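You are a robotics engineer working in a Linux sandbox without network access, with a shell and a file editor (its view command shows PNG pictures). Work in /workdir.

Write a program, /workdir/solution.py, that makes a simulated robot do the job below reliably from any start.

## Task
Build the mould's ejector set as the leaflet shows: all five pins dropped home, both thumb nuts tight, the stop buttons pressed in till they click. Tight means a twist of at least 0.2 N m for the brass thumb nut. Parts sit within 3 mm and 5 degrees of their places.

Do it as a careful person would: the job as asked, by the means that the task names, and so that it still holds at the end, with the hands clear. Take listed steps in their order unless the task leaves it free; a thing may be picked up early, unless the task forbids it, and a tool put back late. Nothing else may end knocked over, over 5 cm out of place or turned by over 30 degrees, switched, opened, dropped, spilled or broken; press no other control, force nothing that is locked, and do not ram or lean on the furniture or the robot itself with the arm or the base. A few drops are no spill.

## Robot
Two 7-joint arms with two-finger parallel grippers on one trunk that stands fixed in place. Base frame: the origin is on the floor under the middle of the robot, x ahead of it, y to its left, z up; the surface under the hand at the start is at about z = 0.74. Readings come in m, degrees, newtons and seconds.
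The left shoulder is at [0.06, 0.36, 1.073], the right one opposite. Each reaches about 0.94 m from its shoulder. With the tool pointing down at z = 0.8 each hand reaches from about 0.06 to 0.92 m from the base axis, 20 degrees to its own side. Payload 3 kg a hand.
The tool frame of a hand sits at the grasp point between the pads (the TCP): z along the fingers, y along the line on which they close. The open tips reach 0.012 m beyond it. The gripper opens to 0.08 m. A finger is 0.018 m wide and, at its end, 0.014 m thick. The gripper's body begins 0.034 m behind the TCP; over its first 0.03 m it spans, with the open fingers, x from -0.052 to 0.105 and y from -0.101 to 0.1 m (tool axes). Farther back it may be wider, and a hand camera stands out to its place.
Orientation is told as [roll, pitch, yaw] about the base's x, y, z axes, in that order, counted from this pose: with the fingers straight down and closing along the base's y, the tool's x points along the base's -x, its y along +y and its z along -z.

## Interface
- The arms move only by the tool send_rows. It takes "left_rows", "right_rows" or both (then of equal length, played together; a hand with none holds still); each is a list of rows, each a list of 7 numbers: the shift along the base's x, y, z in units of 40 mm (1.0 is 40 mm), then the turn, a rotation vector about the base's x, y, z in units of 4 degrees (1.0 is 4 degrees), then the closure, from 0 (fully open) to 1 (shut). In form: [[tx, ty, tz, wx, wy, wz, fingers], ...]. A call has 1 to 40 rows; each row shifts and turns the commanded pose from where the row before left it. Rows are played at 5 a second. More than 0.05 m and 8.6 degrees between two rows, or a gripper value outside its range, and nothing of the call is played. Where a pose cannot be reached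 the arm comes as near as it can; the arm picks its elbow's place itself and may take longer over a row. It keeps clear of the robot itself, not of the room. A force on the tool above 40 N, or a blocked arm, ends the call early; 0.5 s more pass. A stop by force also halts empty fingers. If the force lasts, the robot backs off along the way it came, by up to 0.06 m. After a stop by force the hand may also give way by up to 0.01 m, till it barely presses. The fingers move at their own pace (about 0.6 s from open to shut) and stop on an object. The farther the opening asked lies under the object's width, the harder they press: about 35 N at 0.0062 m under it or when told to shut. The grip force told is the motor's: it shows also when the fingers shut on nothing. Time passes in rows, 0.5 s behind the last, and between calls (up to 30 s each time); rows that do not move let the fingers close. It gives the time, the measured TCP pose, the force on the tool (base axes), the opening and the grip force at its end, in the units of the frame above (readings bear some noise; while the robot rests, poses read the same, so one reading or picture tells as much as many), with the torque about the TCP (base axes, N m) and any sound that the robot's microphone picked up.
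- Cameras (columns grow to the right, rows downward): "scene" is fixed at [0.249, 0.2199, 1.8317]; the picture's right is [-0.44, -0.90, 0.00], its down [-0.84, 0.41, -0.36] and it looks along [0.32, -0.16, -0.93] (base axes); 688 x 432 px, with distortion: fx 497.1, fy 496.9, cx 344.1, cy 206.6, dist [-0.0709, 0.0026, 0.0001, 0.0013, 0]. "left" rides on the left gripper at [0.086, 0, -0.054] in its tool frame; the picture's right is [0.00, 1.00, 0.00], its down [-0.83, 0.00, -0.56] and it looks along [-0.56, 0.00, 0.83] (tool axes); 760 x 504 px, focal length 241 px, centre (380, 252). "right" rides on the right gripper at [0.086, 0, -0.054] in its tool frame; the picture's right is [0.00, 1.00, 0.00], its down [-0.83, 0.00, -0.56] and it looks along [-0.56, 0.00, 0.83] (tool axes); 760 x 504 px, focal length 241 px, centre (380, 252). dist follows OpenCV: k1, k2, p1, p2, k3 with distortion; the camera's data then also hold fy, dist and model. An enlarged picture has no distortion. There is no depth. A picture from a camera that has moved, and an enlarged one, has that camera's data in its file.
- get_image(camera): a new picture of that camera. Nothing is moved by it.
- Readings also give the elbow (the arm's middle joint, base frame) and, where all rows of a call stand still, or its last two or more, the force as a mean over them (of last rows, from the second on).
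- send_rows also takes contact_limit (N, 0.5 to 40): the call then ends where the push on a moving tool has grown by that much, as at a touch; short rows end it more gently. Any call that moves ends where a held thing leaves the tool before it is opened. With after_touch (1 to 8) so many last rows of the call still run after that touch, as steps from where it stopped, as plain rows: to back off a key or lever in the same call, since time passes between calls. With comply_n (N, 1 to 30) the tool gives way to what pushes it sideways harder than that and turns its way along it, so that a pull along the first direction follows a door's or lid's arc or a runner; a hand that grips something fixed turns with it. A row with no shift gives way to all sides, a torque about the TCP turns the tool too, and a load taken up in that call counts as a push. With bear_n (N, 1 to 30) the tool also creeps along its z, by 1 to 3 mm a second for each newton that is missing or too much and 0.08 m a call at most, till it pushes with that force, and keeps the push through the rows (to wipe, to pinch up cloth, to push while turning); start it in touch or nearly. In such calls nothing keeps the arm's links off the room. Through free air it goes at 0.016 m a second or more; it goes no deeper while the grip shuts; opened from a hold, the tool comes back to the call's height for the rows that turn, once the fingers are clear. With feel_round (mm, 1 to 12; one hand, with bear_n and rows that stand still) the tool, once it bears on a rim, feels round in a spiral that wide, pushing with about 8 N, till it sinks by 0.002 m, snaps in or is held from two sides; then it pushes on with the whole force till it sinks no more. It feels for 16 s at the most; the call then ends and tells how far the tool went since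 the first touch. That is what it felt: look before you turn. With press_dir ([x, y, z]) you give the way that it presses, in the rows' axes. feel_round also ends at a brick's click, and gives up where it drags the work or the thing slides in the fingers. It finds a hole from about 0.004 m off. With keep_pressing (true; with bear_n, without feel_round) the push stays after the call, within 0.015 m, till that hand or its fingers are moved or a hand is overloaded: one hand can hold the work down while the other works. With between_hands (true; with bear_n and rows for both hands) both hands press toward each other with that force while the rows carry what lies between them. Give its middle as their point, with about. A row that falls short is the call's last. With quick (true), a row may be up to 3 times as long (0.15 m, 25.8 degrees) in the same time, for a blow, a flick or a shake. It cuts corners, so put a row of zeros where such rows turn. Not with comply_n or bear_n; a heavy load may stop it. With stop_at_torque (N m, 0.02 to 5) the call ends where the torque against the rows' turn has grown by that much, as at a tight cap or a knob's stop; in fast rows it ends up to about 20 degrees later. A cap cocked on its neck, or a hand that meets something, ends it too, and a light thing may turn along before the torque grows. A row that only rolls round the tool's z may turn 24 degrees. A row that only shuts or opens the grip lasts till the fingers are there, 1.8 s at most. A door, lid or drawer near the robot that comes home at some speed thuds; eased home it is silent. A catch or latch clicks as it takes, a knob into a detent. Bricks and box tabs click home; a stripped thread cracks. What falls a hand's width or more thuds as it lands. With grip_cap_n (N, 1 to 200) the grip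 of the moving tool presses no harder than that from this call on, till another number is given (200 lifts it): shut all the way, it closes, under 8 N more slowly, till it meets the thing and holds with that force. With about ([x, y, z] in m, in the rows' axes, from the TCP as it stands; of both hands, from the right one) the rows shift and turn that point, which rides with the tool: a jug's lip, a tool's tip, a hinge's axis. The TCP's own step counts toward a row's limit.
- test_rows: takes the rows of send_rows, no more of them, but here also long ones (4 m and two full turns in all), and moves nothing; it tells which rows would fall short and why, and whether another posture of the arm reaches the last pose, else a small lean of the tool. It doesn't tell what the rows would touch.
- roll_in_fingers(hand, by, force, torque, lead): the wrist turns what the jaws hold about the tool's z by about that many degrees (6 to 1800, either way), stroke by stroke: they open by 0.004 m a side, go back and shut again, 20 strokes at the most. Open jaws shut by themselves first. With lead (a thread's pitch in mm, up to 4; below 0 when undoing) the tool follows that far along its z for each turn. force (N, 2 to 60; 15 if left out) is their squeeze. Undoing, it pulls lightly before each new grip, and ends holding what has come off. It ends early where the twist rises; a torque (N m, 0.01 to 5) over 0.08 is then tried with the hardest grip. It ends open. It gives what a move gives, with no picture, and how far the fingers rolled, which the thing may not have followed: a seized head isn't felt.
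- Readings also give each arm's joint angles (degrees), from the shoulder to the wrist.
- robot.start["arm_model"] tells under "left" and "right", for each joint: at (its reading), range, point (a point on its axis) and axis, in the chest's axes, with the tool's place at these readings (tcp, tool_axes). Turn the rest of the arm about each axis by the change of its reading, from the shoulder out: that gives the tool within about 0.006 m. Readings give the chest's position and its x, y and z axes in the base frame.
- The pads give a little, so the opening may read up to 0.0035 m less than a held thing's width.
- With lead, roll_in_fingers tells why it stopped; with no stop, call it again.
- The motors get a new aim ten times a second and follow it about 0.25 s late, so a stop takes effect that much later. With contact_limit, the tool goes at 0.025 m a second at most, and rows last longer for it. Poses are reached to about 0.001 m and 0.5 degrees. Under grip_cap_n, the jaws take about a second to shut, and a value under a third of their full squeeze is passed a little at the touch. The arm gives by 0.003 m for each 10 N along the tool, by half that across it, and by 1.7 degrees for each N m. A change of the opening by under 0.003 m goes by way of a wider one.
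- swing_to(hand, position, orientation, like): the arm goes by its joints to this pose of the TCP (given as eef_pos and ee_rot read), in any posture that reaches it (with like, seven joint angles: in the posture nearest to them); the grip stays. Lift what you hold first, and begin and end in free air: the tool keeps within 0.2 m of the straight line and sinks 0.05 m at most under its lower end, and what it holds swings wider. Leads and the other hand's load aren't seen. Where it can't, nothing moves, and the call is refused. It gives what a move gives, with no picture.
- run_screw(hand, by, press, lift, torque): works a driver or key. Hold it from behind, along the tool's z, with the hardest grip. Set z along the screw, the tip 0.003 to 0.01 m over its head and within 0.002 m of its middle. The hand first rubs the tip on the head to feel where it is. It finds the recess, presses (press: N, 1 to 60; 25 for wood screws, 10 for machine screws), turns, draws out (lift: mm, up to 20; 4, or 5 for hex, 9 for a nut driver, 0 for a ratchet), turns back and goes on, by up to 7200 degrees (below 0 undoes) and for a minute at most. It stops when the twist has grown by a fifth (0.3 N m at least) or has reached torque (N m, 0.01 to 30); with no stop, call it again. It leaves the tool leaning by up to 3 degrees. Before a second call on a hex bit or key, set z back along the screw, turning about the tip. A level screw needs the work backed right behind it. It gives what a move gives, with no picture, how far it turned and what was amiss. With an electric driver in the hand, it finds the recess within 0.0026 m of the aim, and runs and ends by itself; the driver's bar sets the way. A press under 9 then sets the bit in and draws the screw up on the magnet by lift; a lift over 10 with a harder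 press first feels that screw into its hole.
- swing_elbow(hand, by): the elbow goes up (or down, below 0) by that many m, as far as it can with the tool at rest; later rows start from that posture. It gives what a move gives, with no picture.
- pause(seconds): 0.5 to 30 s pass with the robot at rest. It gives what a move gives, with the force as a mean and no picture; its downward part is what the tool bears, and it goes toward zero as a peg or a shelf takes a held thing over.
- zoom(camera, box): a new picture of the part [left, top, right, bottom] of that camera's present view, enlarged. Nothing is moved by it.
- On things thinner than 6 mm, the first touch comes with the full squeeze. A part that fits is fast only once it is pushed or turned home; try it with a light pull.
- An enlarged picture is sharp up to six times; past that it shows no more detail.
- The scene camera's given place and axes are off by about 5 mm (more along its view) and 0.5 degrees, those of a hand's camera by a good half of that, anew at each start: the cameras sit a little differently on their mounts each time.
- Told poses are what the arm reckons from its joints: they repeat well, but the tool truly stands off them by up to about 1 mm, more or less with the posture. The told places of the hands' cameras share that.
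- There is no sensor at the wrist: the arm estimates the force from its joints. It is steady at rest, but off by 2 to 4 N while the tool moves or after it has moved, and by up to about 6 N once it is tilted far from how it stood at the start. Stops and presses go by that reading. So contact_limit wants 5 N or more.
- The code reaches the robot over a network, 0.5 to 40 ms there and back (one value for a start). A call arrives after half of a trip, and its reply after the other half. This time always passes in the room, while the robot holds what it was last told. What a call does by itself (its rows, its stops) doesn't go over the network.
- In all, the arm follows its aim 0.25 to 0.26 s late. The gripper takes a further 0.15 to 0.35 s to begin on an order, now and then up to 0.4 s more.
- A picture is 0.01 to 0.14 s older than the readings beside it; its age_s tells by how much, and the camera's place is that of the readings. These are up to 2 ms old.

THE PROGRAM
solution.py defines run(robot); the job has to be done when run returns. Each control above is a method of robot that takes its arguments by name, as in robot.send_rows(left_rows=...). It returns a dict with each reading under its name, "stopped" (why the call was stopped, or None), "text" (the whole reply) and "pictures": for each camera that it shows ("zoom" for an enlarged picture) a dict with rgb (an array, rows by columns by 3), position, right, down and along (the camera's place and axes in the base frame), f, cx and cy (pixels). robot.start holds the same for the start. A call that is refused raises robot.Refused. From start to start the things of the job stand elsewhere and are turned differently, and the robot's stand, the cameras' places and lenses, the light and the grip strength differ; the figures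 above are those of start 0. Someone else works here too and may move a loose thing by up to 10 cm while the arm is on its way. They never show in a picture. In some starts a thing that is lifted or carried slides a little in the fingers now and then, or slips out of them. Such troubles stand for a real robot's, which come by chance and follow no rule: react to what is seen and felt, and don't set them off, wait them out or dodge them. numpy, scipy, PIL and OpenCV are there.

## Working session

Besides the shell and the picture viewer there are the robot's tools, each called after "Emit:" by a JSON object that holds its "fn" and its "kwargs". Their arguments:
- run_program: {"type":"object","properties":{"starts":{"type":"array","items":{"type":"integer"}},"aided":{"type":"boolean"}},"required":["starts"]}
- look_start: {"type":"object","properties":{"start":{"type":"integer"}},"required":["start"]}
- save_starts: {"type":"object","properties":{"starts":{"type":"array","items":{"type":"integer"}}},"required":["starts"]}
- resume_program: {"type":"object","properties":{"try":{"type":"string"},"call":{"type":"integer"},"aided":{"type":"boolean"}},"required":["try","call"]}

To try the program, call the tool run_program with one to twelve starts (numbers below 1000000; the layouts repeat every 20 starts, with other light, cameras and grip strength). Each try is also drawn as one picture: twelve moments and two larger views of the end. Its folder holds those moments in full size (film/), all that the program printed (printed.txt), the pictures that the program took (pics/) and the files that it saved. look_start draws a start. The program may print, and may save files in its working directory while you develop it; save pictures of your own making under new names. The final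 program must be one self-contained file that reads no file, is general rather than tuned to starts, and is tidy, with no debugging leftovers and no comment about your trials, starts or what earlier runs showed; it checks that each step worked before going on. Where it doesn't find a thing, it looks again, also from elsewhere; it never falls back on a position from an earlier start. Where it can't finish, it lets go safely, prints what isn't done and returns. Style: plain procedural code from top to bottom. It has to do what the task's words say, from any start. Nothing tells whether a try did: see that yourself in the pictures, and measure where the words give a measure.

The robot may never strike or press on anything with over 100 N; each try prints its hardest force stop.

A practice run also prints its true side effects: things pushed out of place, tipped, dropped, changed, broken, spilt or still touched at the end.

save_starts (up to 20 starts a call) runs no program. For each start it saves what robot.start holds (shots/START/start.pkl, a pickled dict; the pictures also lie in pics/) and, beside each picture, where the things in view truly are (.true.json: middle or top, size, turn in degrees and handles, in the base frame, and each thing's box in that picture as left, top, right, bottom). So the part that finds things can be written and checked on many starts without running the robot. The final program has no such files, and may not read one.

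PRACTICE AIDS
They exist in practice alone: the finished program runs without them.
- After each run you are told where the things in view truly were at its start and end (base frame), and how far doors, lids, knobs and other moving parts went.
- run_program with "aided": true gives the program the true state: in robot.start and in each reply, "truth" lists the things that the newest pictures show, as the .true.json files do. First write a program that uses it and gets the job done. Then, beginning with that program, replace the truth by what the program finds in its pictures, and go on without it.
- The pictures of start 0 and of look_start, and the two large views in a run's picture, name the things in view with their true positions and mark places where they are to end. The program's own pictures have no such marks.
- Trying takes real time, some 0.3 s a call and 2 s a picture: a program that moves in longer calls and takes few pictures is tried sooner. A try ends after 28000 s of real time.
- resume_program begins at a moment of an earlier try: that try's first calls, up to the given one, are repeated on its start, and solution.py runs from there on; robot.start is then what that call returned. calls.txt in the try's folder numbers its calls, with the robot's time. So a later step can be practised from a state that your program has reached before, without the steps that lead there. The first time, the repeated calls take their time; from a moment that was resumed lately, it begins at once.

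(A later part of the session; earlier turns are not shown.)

```bash
cd /workdir; sed -n 1,290p src/c_see.py
```

```text
# ---------------------------------------------------------------- pictures

def camera_view(picture, tool, correction):
    """A picture's lens with its camera's true place and axes (rows: right, down, along)."""
    axes = CAMERA_AXES @ tool[:3, :3].T
    return {"f": picture["f"], "centre": np.array([picture["cx"], picture["cy"]]),
            "at": apply(tool, CAMERA_AT) + correction[:3] @ axes,
            "axes": Rotation.from_rotvec(correction[3:], degrees=True).as_matrix().T @ axes}


def project(view, points):
    local = (np.asarray(points, float) - view["at"]) @ view["axes"].T
    return view["centre"] + view["f"] * local[..., :2] / np.maximum(local[..., 2:], 1.0)


def toward(view, pixel, z):
    """The point at height z that a pixel shows."""
    ray = np.r_[pixel - view["centre"], view["f"]] @ view["axes"]
    return view["at"] + ray * (z - view["at"][2]) / min(ray[2], -1e-3)


def sample(image, pixels):
    pixels = np.clip(pixels - 0.5, -9, 9999).astype(np.float32)
    return cv2.remap(image, pixels[..., 0], pixels[..., 1], cv2.INTER_LINEAR)


def cover(mask, view, points):
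    """Blanks out of a mask what a convex body hides."""
    hull = cv2.convexHull(np.clip(project(view, points), -5000, 5000).astype(np.int32))
    cv2.fillConvexPoly(mask, hull, 0)


def develop(hand, picture, tool, opening):
    """Makes a view of a picture: colours with the table as grey, and a mask of what the hand leaves free."""
    view = camera_view(picture, tool, world["correction"][hand])
    rgb = np.asarray(picture["rgb"], np.float32)
    if hand not in world["balance"]:
        grey = np.median(rgb[100:300, 150:610].reshape(-1, 3), axis=0)
        world["balance"][hand] = grey.mean() / grey
    free = np.ones(rgb.shape[:2], np.float32)
    for low, high in hand_boxes(opening)[:6] + [((-40, -110, -60), (20, 110, -33))]:
        cover(free, view, apply(tool, corners(low, high)))
    view.update(rgb=rgb * world["balance"][hand], free=cv2.erode(free, np.ones((7, 7))),
                raw=picture, tool=tool)
    return view


def look(hand, points=None, past_load=True):
    """A new view from a hand's camera, enlarged to show these points if any are given."""
    tool = tool_now(hand)
    if points is None:
        picture = world["robot"].get_image(camera=hand)["pictures"][hand]
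    else:
        whole = camera_view(LENS, tool, world["correction"][hand])
        pixels = np.clip(project(whole, points), 0, (760, 480))
        half = np.array([380, 252]) * np.clip((np.ptp(pixels, axis=0) / (760, 504)).max() + 0.03, 1 / 6, 0.99)
        middle = np.clip((pixels.min(0) + pixels.max(0)) / 2, half, (760, 504) - half)
        box = [int(round(v)) for v in (*(middle - half), *(middle + half))]
        picture = world["robot"].zoom(camera=hand, box=box)["pictures"]["zoom"]
    view = develop(hand, picture, tool, opening_now(hand))
    if world["held"] and past_load:
        cover(view["free"], view, around(world["held"]["kind"], tool @ world["held"]["grip"], 1))
    return view


def unhidden(eye, points, blocks):
    """Which of the points no column hides from an eye."""
    points = np.reshape(points, (-1, 3))
    paths = points + (eye - points) * np.linspace(0.01, 0.7, 40)[:, None, None]
    return np.all([beyond(paths, block).min(0) > 0 for block in blocks], axis=0)


def leaflet_corners(pose):
    return apply(pose, [(x, y, z) for x in (-214, 214) for y, z in ((-100, 0), (100, 0), (0, 268))])


def overhead(view, z, step):
    """The view as seen from straight above on the plane at height z: colours, mask, and x, y of each pixel."""
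    height, width = view["free"].shape
    seen = np.array([toward(view, (u, v), z)[:2] for u in (0, width) for v in (0, height)])
    drop = view["at"][2] - z
    low = np.maximum.reduce([seen.min(0), view["at"][:2] - 1.1 * drop, [150, -700]])
    high = np.minimum.reduce([seen.max(0), view["at"][:2] + 1.1 * drop, [1000, 700]])
    high = np.maximum(high, low + 20 * step)
    grid = np.stack(np.meshgrid(np.arange(low[0], high[0], step), np.arange(low[1], high[1], step), [z]), -1)[:, :, 0]
    free = view["free"].copy()
    for leaflet in world["things"]["leaflet"]:
        cover(free, view, leaflet_corners(leaflet))
    pixels = project(view, grid)
    return sample(view["rgb"], pixels), sample(free, pixels) > 0.99, grid[..., :2]


def in_sight(view, points):
    pixels = project(view, np.reshape(points, (1, -1, 3)))
    return sample(view["free"], pixels)[0] > 0.99


def coloured(rgb, kind):
    """Mask of the pixels that have the colour of this kind of thing."""
    hue, saturation, value = cv2.split(cv2.cvtColor(cv2.GaussianBlur(rgb, (0, 0), 0.8), cv2.COLOR_RGB2HSV))
    if kind in ("core", "rail", "pin", "button"):
        return (saturation < 0.25) | (value * saturation < 25)
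    middle, spread, least = {"red": (2, 15, 0.5), "green": (142, 30, 0.35), "spring": (228, 22, 0.45),
                             "rack": (35, 14, 0.36), "nut": (44, 17, 0.48), "sprue": (40, 20, 0.4)}[kind]
    return (abs(wrap(hue - middle)) < spread) & (saturation > least) & (value * saturation > 12)


# ---------------------------------------------------------------- finding things roughly

def blobs(view, kind, z, step=1.0):
    """Patches of a kind's colour on the plane at height z: (middle, length, width, yaw, area, whole in view)."""
    rgb, free, grid = overhead(view, z, step)
    mask = (coloured(rgb, kind) & free).astype(np.uint8)
    mask = cv2.morphologyEx(mask, cv2.MORPH_CLOSE, np.ones((3, 3), np.uint8))
    inner = cv2.erode(free.astype(np.uint8), np.ones((5, 5), np.uint8), borderValue=0)
    found = []
    for outline in cv2.findContours(mask, cv2.RETR_EXTERNAL, cv2.CHAIN_APPROX_NONE)[0]:
        area = cv2.contourArea(outline) * step ** 2
        if area > 100:
            middle, (a, b), angle = cv2.minAreaRect(outline)
            whole = inner[outline[:, 0, 1], outline[:, 0, 0]].all()
            found.append((grid[0, 0] + step * np.array(middle), step * max(a, b), step * min(a, b),
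                          angle if a >= b else angle + 90, area, whole))
    return found


def find_slabs(view, kind, base=TABLE):
    """Plates and the pin block, by their colour and size."""
    length, width, height = SIZE[kind]
    slack = 45 if kind == "rack" else 20
    return [frame(*middle, base, yaw) for middle, long, wide, yaw, area, whole in blobs(view, kind, base + height - 6)
            if whole and -8 < long - length < slack and -8 < wide - width < slack and area > 0.75 * length * width]


def find_springs(view):
    return [frame(*middle, TABLE) for middle, long, wide, _, area, whole in blobs(view, "spring", TABLE + 15)
            if whole and 15 < wide < 28 and long < 60 and area > 200]


def find_nuts(view):
    """Brass discs of a nut's size with little of that colour round them."""
    rgb, free, grid = overhead(view, TABLE + 12, 1.0)
    brass = coloured(rgb, "nut").astype(np.float32)
    radius = np.hypot(*np.mgrid[-21:22, -21:22])
    ring, outside = (radius > 5) & (radius < 11.5), (radius > 17) & (radius < 21)
    score = cv2.filter2D(brass, -1, ring / ring.sum() - 1.5 * outside / outside.sum())
    score = cv2.GaussianBlur(score, (0, 0), 1.5) * cv2.erode(free.astype(np.uint8), np.ones((27, 27), np.uint8), borderValue=0)
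    return [frame(*grid[i, j], TABLE) for i, j in peaks(score, 0.6, 21)]


def peaks(score, least, apart):
    tops = np.argwhere((score >= cv2.dilate(score, np.ones((apart, apart), np.uint8))) & (score > least))
    kept = []
    for top in tops:
        if all(distance(top, other) > apart / 2 for other in kept):
            kept.append(top)
    return kept


def dark_spots(view, z):
    """Holes of about 10 mm in bare steel at height z."""
    rgb, free, grid = overhead(view, z, 1.0)
    grey = cv2.GaussianBlur(rgb.mean(2), (0, 0), 1.3)
    plain = cv2.GaussianBlur(rgb.min(2) / (rgb.max(2) + 1), (0, 0), 1.3) > 0.7
    steel = grey * plain * free
    rim = np.min([np.roll(steel, (round(7 * np.cos(a)), round(7 * np.sin(a))), (0, 1))
                  for a in np.arange(8) * np.pi / 4], axis=0)
    score = cv2.GaussianBlur(np.maximum((rim - grey) / (rim + 10), 0) * free, (0, 0), 1.0)
    return np.array([grid[i, j] for i, j in peaks(score, 0.17, 11)]).reshape(-1, 2)


def find_core(view):
    """The bare core plate, by the pattern of its five holes."""
    spots = dark_spots(view, CORE_TOP)
    pattern = [(x, y, 0) for x, y in PIN_HOLES + [(0, 0)]]
    best, least = [], 7.0
    for a, b in itertools.permutations(spots, 2):
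        if abs(distance(a, b) - 87) < 4:
            for skew in (-23, 23):
                pose = frame(*(a + b) / 2, TABLE, np.degrees(np.arctan2(*(a - b)[::-1])) + skew)
                misses = np.linalg.norm(apply(pose, pattern)[:, None, :2] - spots, axis=2).min(1)
                if np.sort(misses)[:4].sum() < least:
                    best, least = [pose], np.sort(misses)[:4].sum()
    return best


def find_rails(view):
    """Standing rails: two holes with an even steel strip between them that stands out from its sides."""
    found = []
    grey = view["rgb"].mean(2)
    for a, b in itertools.combinations(dark_spots(view, TABLE + 62), 2):
        if abs(distance(a, b) - 110) < 4:
            pose = frame(*(a + b) / 2, TABLE, np.degrees(np.arctan2(*(a - b)[::-1])))
            lines = [[(x, y, 62) for x in range(-44, 45, 4)] for y in (-14, -4, 4, 14)]
            shade = np.log(sample(grey, project(view, apply(pose, lines))) + 5)
            steps = np.median(abs(shade[[1, 2]] - shade[[0, 3]]), axis=1)
            if abs(np.diff(shade[1:3])).max() < 0.16 and steps.max() > 0.25:
                found.append(pose)
    return found


def find_leaflet(views):
    """The leaflet's pose, from where its white face borders on darker ground."""
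    along = [(x, -96.5, 0) for x in range(-200, 201, 25)]
    slope = np.array([0, 0.342, 0.940])
    sides = [[np.array([s * 210, -96.5, 0]) + k * slope for k in range(15, 280, 30)] for s in (-1, 1)]
    border = np.array(along + sides[0] + sides[1])
    inward = np.array([slope] * len(along) + [(1, 0, 0)] * len(sides[0]) + [(-1, 0, 0)] * len(sides[1]))
    shades = [np.log(cv2.GaussianBlur(view["rgb"].min(2), (0, 0), 1.0) + 10) for view in views]
    best = np.array([950.0, 0.0, -90.0])
    for span, step, gap in (((300, 420, 44), (12, 30, 4), 14), ((16, 40, 5), (3, 5, 1), 6)):
        axes = [np.arange(b - s, b + s + 0.1, d) for b, s, d in zip(best, span, step)]
        places = np.stack(np.meshgrid(axes[0], axes[1], [TABLE]), -1).reshape(-1, 1, 3)
        top = -np.inf
        for yaw in axes[2]:
            score = 0
            for view, shade in zip(views, shades):
                inner, outer = (project(view, places + apply(frame(0, 0, 0, yaw), border + s * gap * inward)) for s in (1, -1))
                seen = sample(view["free"], inner) * sample(view["free"], outer) > 0.99
                score = score + (np.clip(sample(shade, inner) - sample(shade, outer), -0.6, 0.6) * seen).sum(1)
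            if score.max() > top:
                top, best = score.max(), np.array([*places[score.argmax(), 0, :2], yaw])
    return frame(best[0], best[1], TABLE, best[2]), top


def find(view, kind):
    """The poses of the things of a kind that stand loose in this view."""
    if kind in ("red", "green", "rack"):
        found = find_slabs(view, kind)
    else:
        found = {"core": find_core, "rail": find_rails, "spring": find_springs, "nut": find_nuts}[kind](view)
    if kind in ("core", "rack"):
        return found
    fixed = obstacles(but=movables() + [("leaflet", pose) for pose in loose("leaflet")])
    return [pose for pose in found if unhidden(view["at"], apply(pose, (0, 0, SIZE[kind][2])), fixed).all()]


def turned_like(pose, other):
    """The same pose or its twin, half a turn round, whichever is nearer to another."""
    return pose if abs(wrap(heading(pose) - heading(other))) < 90 else pose @ frame(0, 0, 0, 180)


def buttons_in_front(view, rack):
    """The pin block's pose, turned so that the black buttons are where its frame has them."""
    twins = [rack, rack @ frame(0, 0, 0, 180)]
    spots = [(x + dx, y + dy, 49) for x, y in RACK_SLOTS["button"] for dx in range(-12, 13, 3) for dy in range(-12, 13, 3)]
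    dark = [np.sort(sample(view["rgb"][..., 0].copy(), project(view, [apply(twin, spots)]))[0])[:30].mean() for twin in twins]
    return twins[int(np.argmin(dark))]


def notice(view, kinds=FREE_STANDING):
    """Brings what is known of the loose things up to date with a view."""
    for kind in kinds:
        known, found = world["things"][kind], find(view, kind)
        if kind == "core" and known:
            continue
        if kind == "rack":
            found = [pose for pose, share in (fit(view, kind, pose, (18, 18, 0, 4, 0, 0)) for pose in found) if share > 0.6]
            found = [turned_like(pose, known[0]) if known else buttons_in_front(view, pose) for pose in found]
        others = [old for old in known if not any(same_place(kind, old, new) for new in found)]
        others.sort(key=lambda old: in_sight(view, around(kind, old, 5)).all())
        world["things"][kind] = (found + others)[:wanted(kind)]


# ---------------------------------------------------------------- measuring things closely

def edges(kind, pose, eye):
    """Points on a thing's edges as seen from eye, and the edges' directions there, in its own frame."""
    found, eye = [], apply(inverse(pose), eye)
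    facing = np.degrees(np.arctan2(eye[1], eye[0]))

    def line(a, b, count):
        a, b = np.array(a, float), np.array(b, float)
        found.extend((a + (b - a) * (k + 0.5) / count, (b - a) / np.linalg.norm(b - a)) for k in range(count))

    def rim(x, y, z, radius, count, span=360.0):
        for angle in np.radians(facing + span * ((np.arange(count) + 0.5) / count - 0.5)):
            found.append(((x + radius * np.cos(angle), y + radius * np.sin(angle), z), (-np.sin(angle), np.cos(angle), 0)))

    def flanks(radius, z0, z1, count):
        for side in (-1, 1):
            angle = np.radians(facing) + side * np.arccos(min(radius / max(np.hypot(eye[0], eye[1]), 1e-6), 1))
            line((radius * np.cos(angle), radius * np.sin(angle), z0), (radius * np.cos(angle), radius * np.sin(angle), z1), count)

    length, _, height = SIZE[kind]
    up, lying = pose[2, :3], abs(pose[2, 2]) < 0.7
    if kind in ROUND:
        rim(0, 0, height, length / 2 - 0.8 * (kind == "nut"), 40)
    else:
        box = corners(*bounds(kind))
```

```bash
cd /workdir; sed -n 290,544p src/c_see.py
```

```text
        box = corners(*bounds(kind))
        face = box[np.sort(np.argsort(box @ (up * (abs(up) == abs(up).max())))[4:])][[0, 1, 3, 2, 0]]
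        for a, b in zip(face, face[1:]):
            line(a, b, max(10, int(np.linalg.norm(b - a) / 5)))
    circles = {"core": [(x, y, 4.7) for x, y in PIN_HOLES] + [(0, 0, 5.7)],
               "red": [(x, y, 7.7) for x, y in PIN_HOLES] + [(0, 0, 8.7)] + [(x, y, 5.5) for x, y in POSTS],
               "green": [(x, y, 5.4) for x, y in POSTS] + [(x, y, 3.5) for x, y in STUDS] + [(x, y, 3.2) for x, y in BUTTON_HOLES],
               "rail": [(55, 0, 4.6), (-55, 0, 4.6)], "nut": [(0, 0, 3.5)]}
    for x, y, radius in [] if lying else circles.get(kind, []):
        rim(x, y, height, radius, 24)
    for x, y in DOWELS if kind == "core" else []:
        rim(x, y, height + 14, 3.3, 16)
    if np.hypot(eye[0], eye[1]) > 0.45 * (eye[2] - height):
        if kind == "nut":
            rim(0, 0, 5, 12.5, 16, 150)
        if kind == "button":
            rim(0, 0, 9, 8, 24, 160)
            flanks(8, 9, 18, 6)
        if kind in PINS:
            rim(0, 0, 82, length / 2, 16, 160)
            rim(0, 0, 0.5, length / 2 - 3.5, 12, 130)
            flanks(length / 2 - 3, 3, 70, 16)
    return np.array([point for point, _ in found], float), np.array([way for _, way in found], float)


def hole_pixel(view, point):
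    """Where in the picture the middle of a dark hole near this point is, or None if it is not round and dark."""
    grey = view["rgb"].mean(2)
    offsets = np.stack(np.meshgrid(*[np.arange(-9, 9.1, 0.25)] * 2, [0]), -1)[:, :, 0]
    radius = np.linalg.norm(offsets, axis=2)
    for _ in range(4):
        patch = sample(grey, project(view, point + offsets))
        dark, bright = np.median(patch[radius < 2.5]), np.median(patch[(radius > 7) & (radius < 9)])
        weight = np.clip((0.7 * bright + 0.3 * dark - patch) / (0.4 * (bright - dark) + 1e-6), 0, 1) * (radius < 7.5)
        if dark > 0.6 * bright or weight.sum() < 500:
            return None
        point = point + (weight[..., None] * offsets).sum((0, 1)) / weight.sum()
    return project(view, point) if weight[radius > 6.8].sum() < 10 else None


def slopes(rgb, blur):
    """A picture's gradients across and down for each colour, and the brightness to measure them by."""
    rgb = cv2.GaussianBlur(rgb, (0, 0), blur)
    level = (cv2.GaussianBlur(rgb.max(2), (0, 0), 2 * blur) + 25) / (1.25 * np.hypot(blur, 1.0))
    return cv2.Sobel(rgb, cv2.CV_32F, 1, 0, ksize=1), cv2.Sobel(rgb, cv2.CV_32F, 0, 1, ksize=1), level


def steepness(gradients, pixels, normals):
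    step = sample(gradients[0], pixels) * normals[..., :1] + sample(gradients[1], pixels) * normals[..., 1:]
    return np.linalg.norm(step, axis=-1)


def fit(view, kind, pose, spans, about=None):
    """Moves a thing's pose till its edges lie on the picture's; returns it and the share of edges met.

    spans says how far it may shift and turn (x, y, z, yaw, pitch, roll) in the frame `about`, a level
    one at its middle unless given. Edges behind the hand or another thing are left out.
    """
    about = frame(*middle_of(kind, pose)) if about is None else about
    spans = np.array(spans, float)
    points, ways = edges(kind, pose, view["at"])
    shown = unhidden(view["at"], apply(pose, points), obstacles(but=[(kind, pose)]))
    if shown.sum() < 12:
        return pose, 0.0
    points, ways, free = points[shown], ways[shown], view["free"]
    local = apply(inverse(about) @ pose, points)
    way = project(view, apply(pose, points + 0.1 * ways)) - project(view, apply(pose, points))
    normals = way[:, ::-1] * (1, -1) / (np.linalg.norm(way, axis=1, keepdims=True) + 1e-9)
    per_mm = view["f"] / np.maximum((apply(pose, points) - view["at"]) @ view["axes"][2], 20)

    def pixels_at(shifts):
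        turns = Rotation.from_euler("xyz", shifts[:, :2:-1], degrees=True).as_matrix()
        return project(view, apply(about, local @ turns.transpose(0, 2, 1) + shifts[:, None, :3]))

    lever = np.r_[1, 1, 1, [np.radians(np.linalg.norm(local, axis=1).max())] * 3]
    shift, reach = np.zeros(6), np.where(spans * lever > 1.5, spans, 0)
    while (reach * lever).max() > 1.0:
        step = max((reach * lever).max() / 8, 0.5)
        axes = [s + np.linspace(-r, r, 2 * int(np.ceil(r * k / step)) + 1) for s, r, k in zip(shift, reach, lever)]
        shifts = np.stack(np.meshgrid(*axes), -1).reshape(-1, 6)
        gradients, scores = slopes(view["rgb"], max(0.45 * step * np.median(per_mm), 0.8)), []
        for some in np.array_split(shifts, len(shifts) // 1000 + 1):
            pixels = pixels_at(some)
            strength = steepness(gradients, pixels, normals) / (sample(gradients[2], pixels) + 1e-6)
            scores.append(np.where(sample(free, pixels) > 0.99, strength / (strength + 0.2), 0.25).mean(1))
        shift = shifts[np.concatenate(scores).argmax()]
        reach = np.minimum(reach, 1.5 * step / lever) * (step > 0.6)

    gradients, movable, share = slopes(view["rgb"], 0.9), spans > 0, 0.0
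    for reach in (1.2, 0.7, 0.5):
        pixels = pixels_at(shift[None])[0]
        offsets = np.maximum(reach * per_mm, 2.0)[:, None] * np.linspace(-1, 1, 41)
        strength = steepness(gradients, pixels[:, None] + offsets[..., None] * normals[:, None], normals[:, None])
        strength /= sample(gradients[2], pixels[:, None]) + 1e-6
        best = strength.argmax(1)
        peak = strength.max(1)
        tops = np.maximum(strength - 0.8 * peak[:, None], 0) * (abs(np.arange(41) - best[:, None]) < 8) + 1e-12
        targets = pixels + ((tops * offsets).sum(1) / tops.sum(1))[:, None] * normals
        visible = sample(free, pixels[None])[0] > 0.99
        met = visible & (best > 0) & (best < 40) & (peak > 0.1)
        if met.sum() < 12:
            return pose, 0.0

        def misses(values):
            shift[movable] = values
            return ((pixels_at(shift[None])[0] - targets) * normals).sum(1) / per_mm

        weights = met * peak / (peak + 0.15)
        solved = least_squares(lambda v: np.r_[weights * misses(v), 0.15 * v / spans[movable]], shift[movable],
                               loss="cauchy", f_scale=0.15)
        if (abs(solved.x) > 1.5 * spans[movable] + 1).any():
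            return pose, 0.0
        close = met & (abs(misses(solved.x)) < np.maximum(0.3, 0.8 / per_mm))
        share = close.sum() / max(visible.sum(), 0.3 * len(shown))
    return about @ frame(*shift) @ inverse(about) @ pose, share




def patches(view, kind):
    """The convex outlines, in pixels, of the patches of a kind's colour."""
    mask = (coloured(view["rgb"], kind) * view["free"]).astype(np.uint8)
    mask = cv2.morphologyEx(mask, cv2.MORPH_OPEN, np.ones((3, 3), np.uint8))
    gap = 2 * int(view["f"] / 200) + 3
    mask = cv2.morphologyEx(mask, cv2.MORPH_CLOSE, np.ones((gap, gap), np.uint8))
    outlines = cv2.findContours(mask, cv2.RETR_EXTERNAL, cv2.CHAIN_APPROX_SIMPLE)[0]
    return [cv2.convexHull(outline)[:, 0] + 0.5 for outline in outlines if cv2.contourArea(outline) > 60]


def fit_outline(view, kind, pose, outline, movable):
    """Moves a painted part's pose till it fills an outline; returns it and the mean misfit."""
    angles = np.radians(np.arange(0, 360, 7.5))
    compass = np.array([np.cos(angles), np.sin(angles)])
    body = corners(*bounds(kind))
    if kind == "spring":
        body = np.array([(r * x, r * y, z) for r, z in ((8.5, 0), (10, 2), (10, 28), (8.5, 30)) for x, y in compass.T])
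    about, shift = frame(*middle_of(kind, pose)), np.zeros(6)
    per_mm = view["f"] / max((about[:3, 3] - view["at"]) @ view["axes"][2], 20)
    inner = cv2.erode(view["free"], np.ones((9, 9)), borderValue=0)
    shown = sample(inner, outline[(outline @ compass).argmax(0)][None])[0] > 0.99
    outermost = apply(pose, body)[(project(view, apply(pose, body)) @ compass).argmax(0)]
    shown &= unhidden(view["at"], outermost, obstacles(but=[(kind, other) for other in loose(kind)]))
    if shown.sum() < 18:
        return pose, np.inf

    def moved(values):
        shift[movable] = values
        return about @ frame(*shift) @ inverse(about) @ pose

    def misses(values):
        reach = (project(view, apply(moved(values), body)) @ compass).max(0) - (outline @ compass).max(0)
        return np.r_[reach[shown] / per_mm, 0.01 * values]

    solved = least_squares(misses, np.zeros(len(movable)), loss="soft_l1", f_scale=0.4, max_nfev=30)
    return moved(solved.x), abs(solved.fun[:shown.sum()]).mean()


def refine(view, kind, pose, reach):
    """A loose part's exact pose in a close view, or None if it is not within reach of where it was."""
    turns = kind not in ROUND or not upright(pose)
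    level = abs(pose[2, :3]).max() > 0.999
    if kind == "spring" or (kind in PAINTED and not level):
        middle = project(view, middle_of(kind, pose))
        outlines = sorted(patches(view, kind), key=lambda outline: distance(outline.mean(0), middle))
        if not outlines:
            return None
        seen, misfit = fit_outline(view, kind, pose, outlines[0], [0, 1, 3][:2 + turns])
        return seen if misfit < 0.8 and distance(seen[:, 3], pose[:, 3]) < 2 * reach else None
    seen, share = fit(view, kind, pose, (reach, reach, 0, turns * 0.6 * reach, 0, 0))
    return seen if share > (0.6 if kind == "rail" else 0.45) else None


# ---------------------------------------------------------------- finding a part that has strayed

def grounds():
    """The heights of the flat tops on which a part could have landed."""
    tops = [pose[2, 3] + SIZE[kind][2] for kind, pose in bodies() if SIZE[kind][1] > 50 and kind != "leaflet" and upright(pose)]
    return sorted({TABLE, *np.round(tops)})


def study(view, kind, outline, blocks):
    """The pose of the painted part that fills an outline: at rest on something flat, or else leaning."""
    middle, (a, b), angle = cv2.minAreaRect(outline.astype(np.float32))
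    way = np.array([np.cos(np.radians(angle + 90 * (a < b))), np.sin(np.radians(angle + 90 * (a < b)))])
    options = [(None, np.inf)]
    for ground, (rest, (_, _, height)) in itertools.product(grounds(), enumerate(RESTS[kind])):
        point, ahead = (toward(view, middle + k * way, ground + height) for k in (0, 1))
        if abs(ground_at(point, blocks) - ground) < 2:
            pose = resting(kind, rest, *point[:2], ground, np.degrees(np.arctan2(*(ahead - point)[1::-1])))
            options.append(fit_outline(view, kind, pose, outline, [0, 1] if kind in ROUND and not rest else [0, 1, 3]))
    pose, misfit = min(options, key=lambda option: option[1])
    if pose is not None and kind != "spring" and (misfit > 0.8 or refine(view, kind, pose, 3) is None):
        pose, misfit = fit_outline(view, kind, pose, outline, [0, 1, 2, 3, 4, 5])
    return pose if misfit < 1 and middle_of(kind, pose)[2] > TABLE else None


def hunt(view, kind, rest, ground, step=1.2):
    """The poses, best first, at which a view shows edges like those of a part in this rest on this ground."""
    flat = resting(kind, rest, 0, 0, 0, 0)
    points, ways = edges(kind, flat, (0, 0, 1e4))
    points, ways = apply(flat, points), ways @ flat[:3, :3].T
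    rgb, free, grid = overhead(view, ground + np.median(points[:, 2]), step)
    across, down, level = slopes(rgb, 1.0)
    steep = np.array([np.linalg.norm(down * np.cos(a) - across * np.sin(a), axis=2) / level for a in np.arange(12) * np.pi / 12])
    steep = np.maximum(steep - np.roll(steep, 6, 0), 0)
    border = int(abs(points).max() * 1.5 / step) + 1
    steep = np.pad(steep / (steep + 0.15) * free, ((0, 0), (border, border), (border, border))).astype(np.float32)
    yaws = [0] if kind in ROUND else np.arange(0, 180, 2)
    best, turn = np.zeros(free.shape, np.float32), np.zeros(free.shape)
    for yaw in yaws:
        places = np.round(apply(frame(0, 0, 0, yaw), points) / step).astype(int) + border
        lines = np.round((np.degrees(np.arctan2(ways[:, 1], ways[:, 0])) + yaw) / 15).astype(int) % 12
        score = sum(steep[k, y:y + free.shape[0], x:x + free.shape[1]] for k, (x, y, _) in zip(lines, places)) / len(points)
        turn[score > best] = yaw
        best = np.maximum(best, score)
    found = sorted(peaks(best, 0.3, 11), key=lambda top: -best[tuple(top)])
    return [resting(kind, rest, *grid[i, j], ground, turn[i, j]) for i, j in found[:6]]


def has_colour(view, kind, pose):
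    """Whether the top of a thing in this pose has the colour of its kind."""
    rim = apply(pose, edges(kind, pose, middle_of(kind, pose) + (0, 0, 1e4))[0])
    return coloured(sample(view["rgb"], project(view, [0.7 * rim + 0.3 * rim.mean(0)])), kind).mean() > 0.7


def examine(view, kind):
    """The exact poses of the parts of a kind that lie loose in a close view, however and on whatever."""
    blocks = obstacles(but=[(kind, pose) for pose in loose(kind)])
    if kind in PAINTED:
        options = [study(view, kind, outline, blocks) for outline in patches(view, kind)]
    else:
        rough = [in_slot(kind, slot) for slot in RACK_SLOTS.get(kind, []) if world["things"]["rack"]]
        rough += [pose for ground in grounds() for rest in range(min(len(RESTS[kind]), 2)) if kind not in PINS
                  for pose in hunt(view, kind, rest, ground) if abs(ground_at(middle_of(kind, pose), blocks) - ground) < 2]
        fits = [fit(view, kind, pose, (3, 3, 0, 0 if kind in ROUND else 2, 0, 0)) for pose in rough if has_colour(view, kind, pose)]
        fits.sort(key=lambda option: -option[1] - 0.2 * bool(slot_under(kind, option[0])))
        options = [pose for pose, share in fits if share > (0.5 if kind in ROUND else 0.8)]
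    found = []
    for pose in options:
        if pose is not None and unhidden(view["at"], middle_of(kind, pose) + (0, 0, 5), blocks).all():
            found.append(pose)
            blocks = np.r_[blocks, columns(kind, frame(0, 0, 20) @ pose)]
    return found


def confirm(view, kind, pose, reach):
    """A loose part's exact pose. If it is not there as thought, notes what the view shows instead."""
    seen = refine(view, kind, pose, reach)
    forget(kind, pose)
    for found in examine(view, kind) if seen is None else [seen]:
        remember(kind, found)
    if seen is None:
        world["lost_at"] = middle_of(kind, pose)
        raise Mishap("the %s is not where it was" % kind)
    return seen
```

```bash
cd /workdir; sed -n 1,300p src/d_work.py
```

```text
# ---------------------------------------------------------------- getting to know the table

def survey():
    """Looks the table over from above with both hands, from further places while something is missing."""
    views = []
    stations = [("left", 520, 120), ("left", 560, 420), ("right", 440, -100), ("right", 560, -420),
                ("right", 650, -200), ("right", 380, -380), ("left", 670, 380), ("left", 380, 300), ("left", 600, 100)]
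    for number, (hand, x, y) in enumerate(stations):
        if number >= 4 and all(len(loose(kind)) >= wanted(kind) for kind in FREE_STANDING):
            break
        pose = np.array([0, 0, 0, 0, 20, 0], float)
        pose[:3] = (x, y, TABLE + (480 if number < 4 else 420)) - apply(tool_of(pose), CAMERA_AT)
        head_for(hand, pose)
        views.append(look(hand))
        if number == 3:
            world["things"]["leaflet"] = [find_leaflet(views)[0]]
        for kinds in (FREE_STANDING[:2], FREE_STANDING[2:]):
            for view in views if number == 3 else views[-1:] if number > 3 else []:
                notice(view, kinds)
    if not loose("core"):
        raise Trouble("the core plate is not to be seen")


def over(hand, point, z, yaw=None, turns=(0, 25, -25, 50, -50, 80, -80, 115, -115, 150, -150)):
    """A pose with the tool straight down over a point and the camera seeing it, as near to a yaw as there is room."""
    yaw = pose_now(hand)[3] if yaw is None else yaw
    inward = np.array([60, 360 * SIDE[hand]]) - point[:2]
    blocks, best, least = obstacles(), None, np.inf
    for back, turn in itertools.product((0, 25, -25, 50, -50, 90, -90), turns):
        tool = tool_of([*(point[:2] + back * inward / np.linalg.norm(inward)), z, yaw + turn, 0, 0])
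        cost = abs(turn) / 10 + abs(back) / 4
        if cost < least:
            cost += pose_cost(hand, tool, hand_points(80), blocks) + 20 * (not unhidden(apply(tool, CAMERA_AT), point, blocks).all())
        if cost < least:
            best, least = pose_of(hand, tool), cost
    return best


def look_down(hand, point, z, yaw=None, half=170):
    """A view from over a point of all within some distance of it, or None if the hand cannot get there."""
    spot = over(hand, point, z, yaw)
    if spot is None or not head_for(hand, spot):
        return None
    return look(hand, apply(frame(*point[:2], TABLE + 30, spot[3]), corners((-0.85 * half, -1.1 * half, 0), (0.75 * half, 1.1 * half, 0))))


def hand_for(point):
    """The hand at work, unless the point is well on the other one's side."""
    return world["busy"] if SIDE[world["busy"]] * point[1] > -120 else HANDS[int(point[1] < 0)]


def calibrate(hand):
    """Works out how a hand's camera truly sits, from the core plate's holes seen from several sides."""
    holes = np.array([(x, y, CORE_TOP - TABLE) for x, y in PIN_HOLES + [(0, 0)]], float)
    sightings, used = [], 0
    for turn, rise, ahead, aside in ((0, 200, 0, 90), (-85, 100, 50, -60), (10, 95, -20, -70), (95, 150, 30, 70),
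                                     (40, 150, 0, 0), (-50, 170, 20, 50), (80, 120, 0, -50)):
        core = world["things"]["core"][0]
        yaw = middle_yaw(hand, core[:3, 3]) + turn * SIDE[hand]
        pose = over(hand, apply(frame(*core[:2, 3], CORE_TOP + 60, yaw), (ahead, aside, 0)), CORE_TOP + rise, yaw, (0, 15, -15, 30, -30))
        if used >= 4 or pose is None or not head_for(hand, pose):
            continue
        view = look(hand, around("core", core, -25))
        found = find_core(view) or find_core(look(hand))
        if not found:
            continue
        if distance(found[0][:, 3], core[:, 3]) > 20:
            sightings, used = [], 0
        core = world["things"]["core"][0] = turned_like(found[0], core)
        seen = [(view, hole, hole_pixel(view, apply(core, hole))) for hole in holes]
        seen = [sighting for sighting in seen if sighting[2] is not None]
        sightings += seen
        used += len(seen) >= 4
    if used < 3:
        raise Trouble("the %s camera could not see the core plate's holes" % hand)

    def misses(values):
        found = [0.015 * values[:3], 0.2 * values[3:6]]
        for view, hole, pixel in sightings:
            point = apply(frame(values[6], values[7], TABLE, values[8]), hole)
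            seen = project(camera_view(view["raw"], view["tool"], values[:6]), point)
            found.append((seen - pixel) * np.linalg.norm(point - view["at"]) / view["f"])
        return np.concatenate(found)

    solved = least_squares(misses, np.r_[np.zeros(6), core[:2, 3], heading(core)], loss="soft_l1", f_scale=0.2)
    world["correction"][hand] = solved.x[:6]
    world["things"]["core"] = [frame(*solved.x[6:8], TABLE, solved.x[8])]
    return solved


def search(kind):
    """Looks for a missing part: round where it was last known, then all over the table."""
    last, known = world["lost_at"], len(loose(kind))
    grid = sorted(itertools.product((330, 540, 750), range(-540, 541, 180)), key=lambda place: distance(place, last))
    for number, (x, y) in enumerate([last[:2], last[:2], *grid]):
        hand = hand_for((x, y))
        world["closure"][hand] = 0.0
        view = look_down(hand, np.array([x, y, CORE_TOP + 70]), TABLE + 280, middle_yaw(hand, (x, y)) + (-70, 70)[number % 2], 230)
        if view:
            notice(view)
            for pose in examine(view, kind):
                remember(kind, pose)
        if len(loose(kind)) > known:
            return


# ---------------------------------------------------------------- planning how to take a part

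def twins(kind, pose):
    """All the poses that a part could as well be said to have, since it looks the same so turned."""
    return [pose @ about_middle(kind, 0, 0, SIZE[kind][2] / 2, turn, 0, flip)
            for flip in ((0, 180) if kind in FALLEN else (0,)) for turn in range(0, 360, 10 if kind in ROUND else 180)]


def tip_depth(pitch):
    """How far the fingertips reach under the grasp point."""
    return 12 * np.cos(np.radians(pitch)) + 9 * abs(np.sin(np.radians(pitch)))


def grasps(kind, rest):
    """Ways to hold a part in one of its rests: its handling, the tool's pose in its frame, and a cost."""
    handling, found = HANDLING[kind], []
    pitches = (0,) if kind in RACK_SLOTS else (0, 12, -12, 24, -24)
    shifts = {"green": (0, 8, -8, 16, -16), "rail": (0, 10, -10)}.get(kind, (0,))
    for pitch, shift in itertools.product(pitches, shifts) if rest == 0 else []:
        tool = tool_of([shift, 0, handling["height"] - 12 + tip_depth(pitch), 90 if kind == "red" else 0, pitch, 0])
        found.append(dict(handling, tool=tool, cost=0.4 * abs(pitch) * (kind == "nut") + 0.6 * abs(shift)))
    for its_rest, along, height, yaw, pitch, width, drop in FALLEN.get(kind, []):
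        if its_rest == rest:
            tool = inverse(resting(kind, rest, 0, 0, 0, 0)) @ tool_of([along, 0, height + tip_depth(pitch), yaw, pitch, 0])
            found.append(dict(handling, tool=tool, cost=0, width=width, wide=width + 18, loose=width + 12, drop=drop))
    return found


def ranked(hand, poses, tool, opening, blocks):
    """Those poses of a part at which the hand can hold it by a grasp, cheapest first, as (cost, pose)."""
    yaw, options = pose_now(hand)[3], []
    for pose in poses:
        cost = pose_cost(hand, pose @ tool, hand_points(opening), blocks)
        if cost < np.inf:
            options.append((cost + abs(pose_of(hand, pose @ tool)[3] - yaw) / 40, pose))
    return sorted(options, key=lambda option: option[0])


def first_in_reach(hand, poses, tool, opening, blocks):
    """The cheapest of those poses that the robot, too, says it can reach."""
    for _, pose in ranked(hand, poses, tool, opening, blocks)[:8]:
        if in_reach(hand, pose @ tool):
            return pose
        world["failed"].append((hand, pose @ tool))
    raise Mishap("the %s hand cannot reach there" % hand)


def plan(kind, pose, goals, seated, blocks):
    """The cheapest way to bring a part to one of some goals, in the set or on the table; None if there is none."""
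    best = {"cost": np.inf}
    for hand, grasp in itertools.product(HANDS, grasps(kind, rest_of(kind, pose))):
        cost = grasp["cost"] + 2 * (hand != world["busy"]) + max(-SIDE[hand] * pose[1, 3], 0) / 40
        if cost >= best["cost"] or (seated and grasp["drop"] is None):
            continue
        taking = ranked(hand, twins(kind, pose), grasp["tool"], grasp["wide"], blocks)
        ends = [frame(0, 0, grasp["drop"] if seated else 0) @ goal for goal in goals]
        giving = ranked(hand, ends, grasp["tool"], grasp["loose"], blocks) if taking else []
        if giving and cost + taking[0][0] + giving[0][0] < best["cost"]:
            best = dict(grasp, cost=cost + taking[0][0] + giving[0][0], hand=hand, kind=kind, pose=pose,
                        yaw=pose_of(hand, taking[0][1] @ grasp["tool"])[3], goals=None if seated else goals)
    return best if best["cost"] < np.inf else None


def open_ground(kind, pose, blocks):
    """Up to two places on the table that have much room round them and are not far from a part."""
    grid = np.stack(np.meshgrid(np.arange(420, 751, 15), np.arange(-450, 451, 15), [TABLE + 1]), -1)[:, :, 0]
    room = np.min([beyond(grid, block) for block in blocks[1:]], axis=0) - SIZE[kind][0] / 2
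    score = np.where(room > 10, np.minimum(room, 100) - np.linalg.norm(grid - pose[:3, 3], axis=2) / 12, -99)
    return [grid[i, j, :2] for i, j in sorted(peaks(score, -98, 13), key=lambda top: -score[tuple(top)])[:2]]


def way_for(kind, pose, goal=None, but=()):
    """A plan to build a part in; failing that, to stand it up or out in the open; else None."""
    blocks = obstacles([(kind, pose), *but])
    way = None if goal is None else plan(kind, pose, twins(kind, goal), True, blocks)
    for rest in (0, len(RESTS[kind]) - 1, rest_of(kind, pose)) if kind not in PINS else ():
        if way is None:
            stands = [resting(kind, rest, x, y, TABLE, yaw) for x, y in open_ground(kind, pose, blocks) for yaw in range(0, 360, 20)]
            stands += [stand @ about_middle(kind, 0, 0, SIZE[kind][2] / 2, 180) for stand in stands if rest]
            way = plan(kind, pose, stands, False, blocks)
    return way


def shut_in(rail, steps):
    """Whether a loose rail could no longer be taken once these steps are done."""
    blocks = obstacles(movables(), [(kind, seat(place)) for kind, place in steps])
    return not any(ranked(hand, twins("rail", rail), grasp["tool"], grasp["wide"], blocks)
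                   for hand in HANDS for grasp in grasps("rail", rest_of("rail", rail)))


def way_to_make_room(kind, pose, goal):
    """A plan to move away a loose part that hems this one in."""
    for name, other in movables():
        if 15 < distance(other[:, 3], pose[:, 3]) < 250 and way_for(kind, pose, goal, but=[(name, other)]):
            way = way_for(name, other)
            if way:
                return way
    raise Trouble("there is no room to take the %s" % kind)


# ---------------------------------------------------------------- taking a part

def inspect(kind, pose, way):
    """Looks down on a part and what stands round it; returns its exact pose."""
    point = np.r_[middle_of(kind, pose)[:2], summit(kind, pose)]
    hand = way["hand"] if way else hand_for(point)
    world["closure"][hand] = 1 - HANDLING[kind]["wide"] / 80
    view = look_down(hand, point, max(TABLE + 215, point[2] + 110), way["yaw"] if way else None)
    if view is None:
        world["failed"].append((hand, tool_now(hand)))
        raise Mishap("the %s hand found no place to look at the %s from" % (hand, kind))
    slot = slot_under(kind, pose)
    notice(view)
    if slot:
        rack = refine(view, "rack", world["things"]["rack"][0], 6)
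        if rack is not None:
            world["things"]["rack"] = [rack]
        pose = in_slot(kind, slot)
    return confirm(view, kind, pose, 8 if kind not in RACK_SLOTS else 4)


def centred(grip, kind):
    """A part's pose in the tool's frame once the pads have pushed it to the middle and squared it."""
    across = grip[1, :3]
    across = across * ((1, 1, 0) if kind in ROUND and abs(across[2]) < 0.7 else abs(across) == abs(across).max())
    square = np.eye(4)
    square[:3, :3] = Rotation.from_rotvec(np.cross(grip[:3, :3] @ across, (0, 1, 0))).as_matrix()
    middle = middle_of(kind, grip)
    return frame(middle[0], 0, middle[2]) @ square @ frame(*-middle) @ grip


def take(way):
    """Grips a part as planned and lifts it."""
    hand, kind, pose = way["hand"], way["kind"], way["pose"]
    blocks, top = obstacles(but=[(kind, pose)]), summit(kind, pose)
    pose = first_in_reach(hand, twins(kind, pose), way["tool"], way["wide"], blocks)
    world["closure"][hand] = 1 - way["wide"] / 80
    travel(hand, raised(pose_of(hand, pose @ way["tool"]), top + 30))
    view = look(hand, around(kind, pose, 10))
    if unhidden(view["at"], [*middle_of(kind, pose)[:2], top], blocks).all():
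        pose = confirm(view, kind, way["pose"], 3) @ inverse(way["pose"]) @ pose
    target = pose_of(hand, pose @ way["tool"])
    glide(hand, raised(target, top + 18))
    settle(hand, raised(target, top + 18), within=0.6)
    touched = not glide(hand, target, step=5, contact_limit=8)
    if pose_now(hand)[2] < target[2] + 2.5:
        if touched:
            glide(hand, raised(pose_now(hand), pose_now(hand)[2] + 1))
        set_opening(hand, 0)
    if not -4 < opening_now(hand) - way["width"] < 2:
        world["failed"].append((hand, tool_of(target)))
        set_opening(hand, way["wide"])
        glide(hand, raised(pose_now(hand), top + 40))
        raise Mishap("the fingers did not get hold of the %s" % kind)
    forget(kind, way["pose"])
    world["held"] = dict(way, pose=pose, width=opening_now(hand), grip=centred(inverse(tool_now(hand)) @ pose, kind))
    glide(hand, raised(pose_now(hand), pose_now(hand)[2] + (48 if kind in PINS else 25)), step=12)


def fetch(kind, goal):
    """Finds a part of this kind and takes it to be built in; says whether it holds it, or only had to move something."""
    if len(loose(kind)) < wanted(kind):
        search(kind)
    if not loose(kind):
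        raise Trouble("no %s is to be seen" % kind)
    options = [(way_for(kind, pose, goal), pose) for pose in loose(kind)]
    options.sort(key=lambda option: np.inf if option[0] is None else option[0]["cost"])
    if kind == "rail":  # a rail in the set could shut the other one in
        options.sort(key=lambda option: (not shut_in(option[1], STEPS[:-2]), not shut_in(option[1], STEPS)))
    pose = inspect(kind, options[0][1], options[0][0])
    way = way_for(kind, pose, goal) or way_to_make_room(kind, pose, goal)
    take(way)
    if way["goals"]:
        set_down(way["goals"])
    return not way["goals"]


# ---------------------------------------------------------------- putting a part down or in

def measure_grip():
    """Sees how a long part lies in the fingers now; it may have slid. The short ones are hidden by the fingers."""
    held = world["held"]
    kind, tool = held["kind"], tool_now(held["hand"])
    if kind in PINS or kind not in ROUND:
        pose = tool @ held["grip"]
        view = look(held["hand"], around(kind, pose, 6), past_load=False)
        seen, share = fit(view, kind, pose, (0.3, 0.3, 4, 0, 8, 0) if kind in PINS else (7, 0.5, 7, 0.3, 7, 0.3), about=tool)
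        if share > 0.4 and (kind not in PINS or distance(seen[:, 3], pose[:, 3]) > 1.8):
            held["grip"] = inverse(tool) @ seen


def holding_at(pose, rise):
    """The pose of the hand that has the held part this far over a pose."""
    return pose_of(world["held"]["hand"], frame(0, 0, rise) @ pose @ inverse(world["held"]["grip"]))
```

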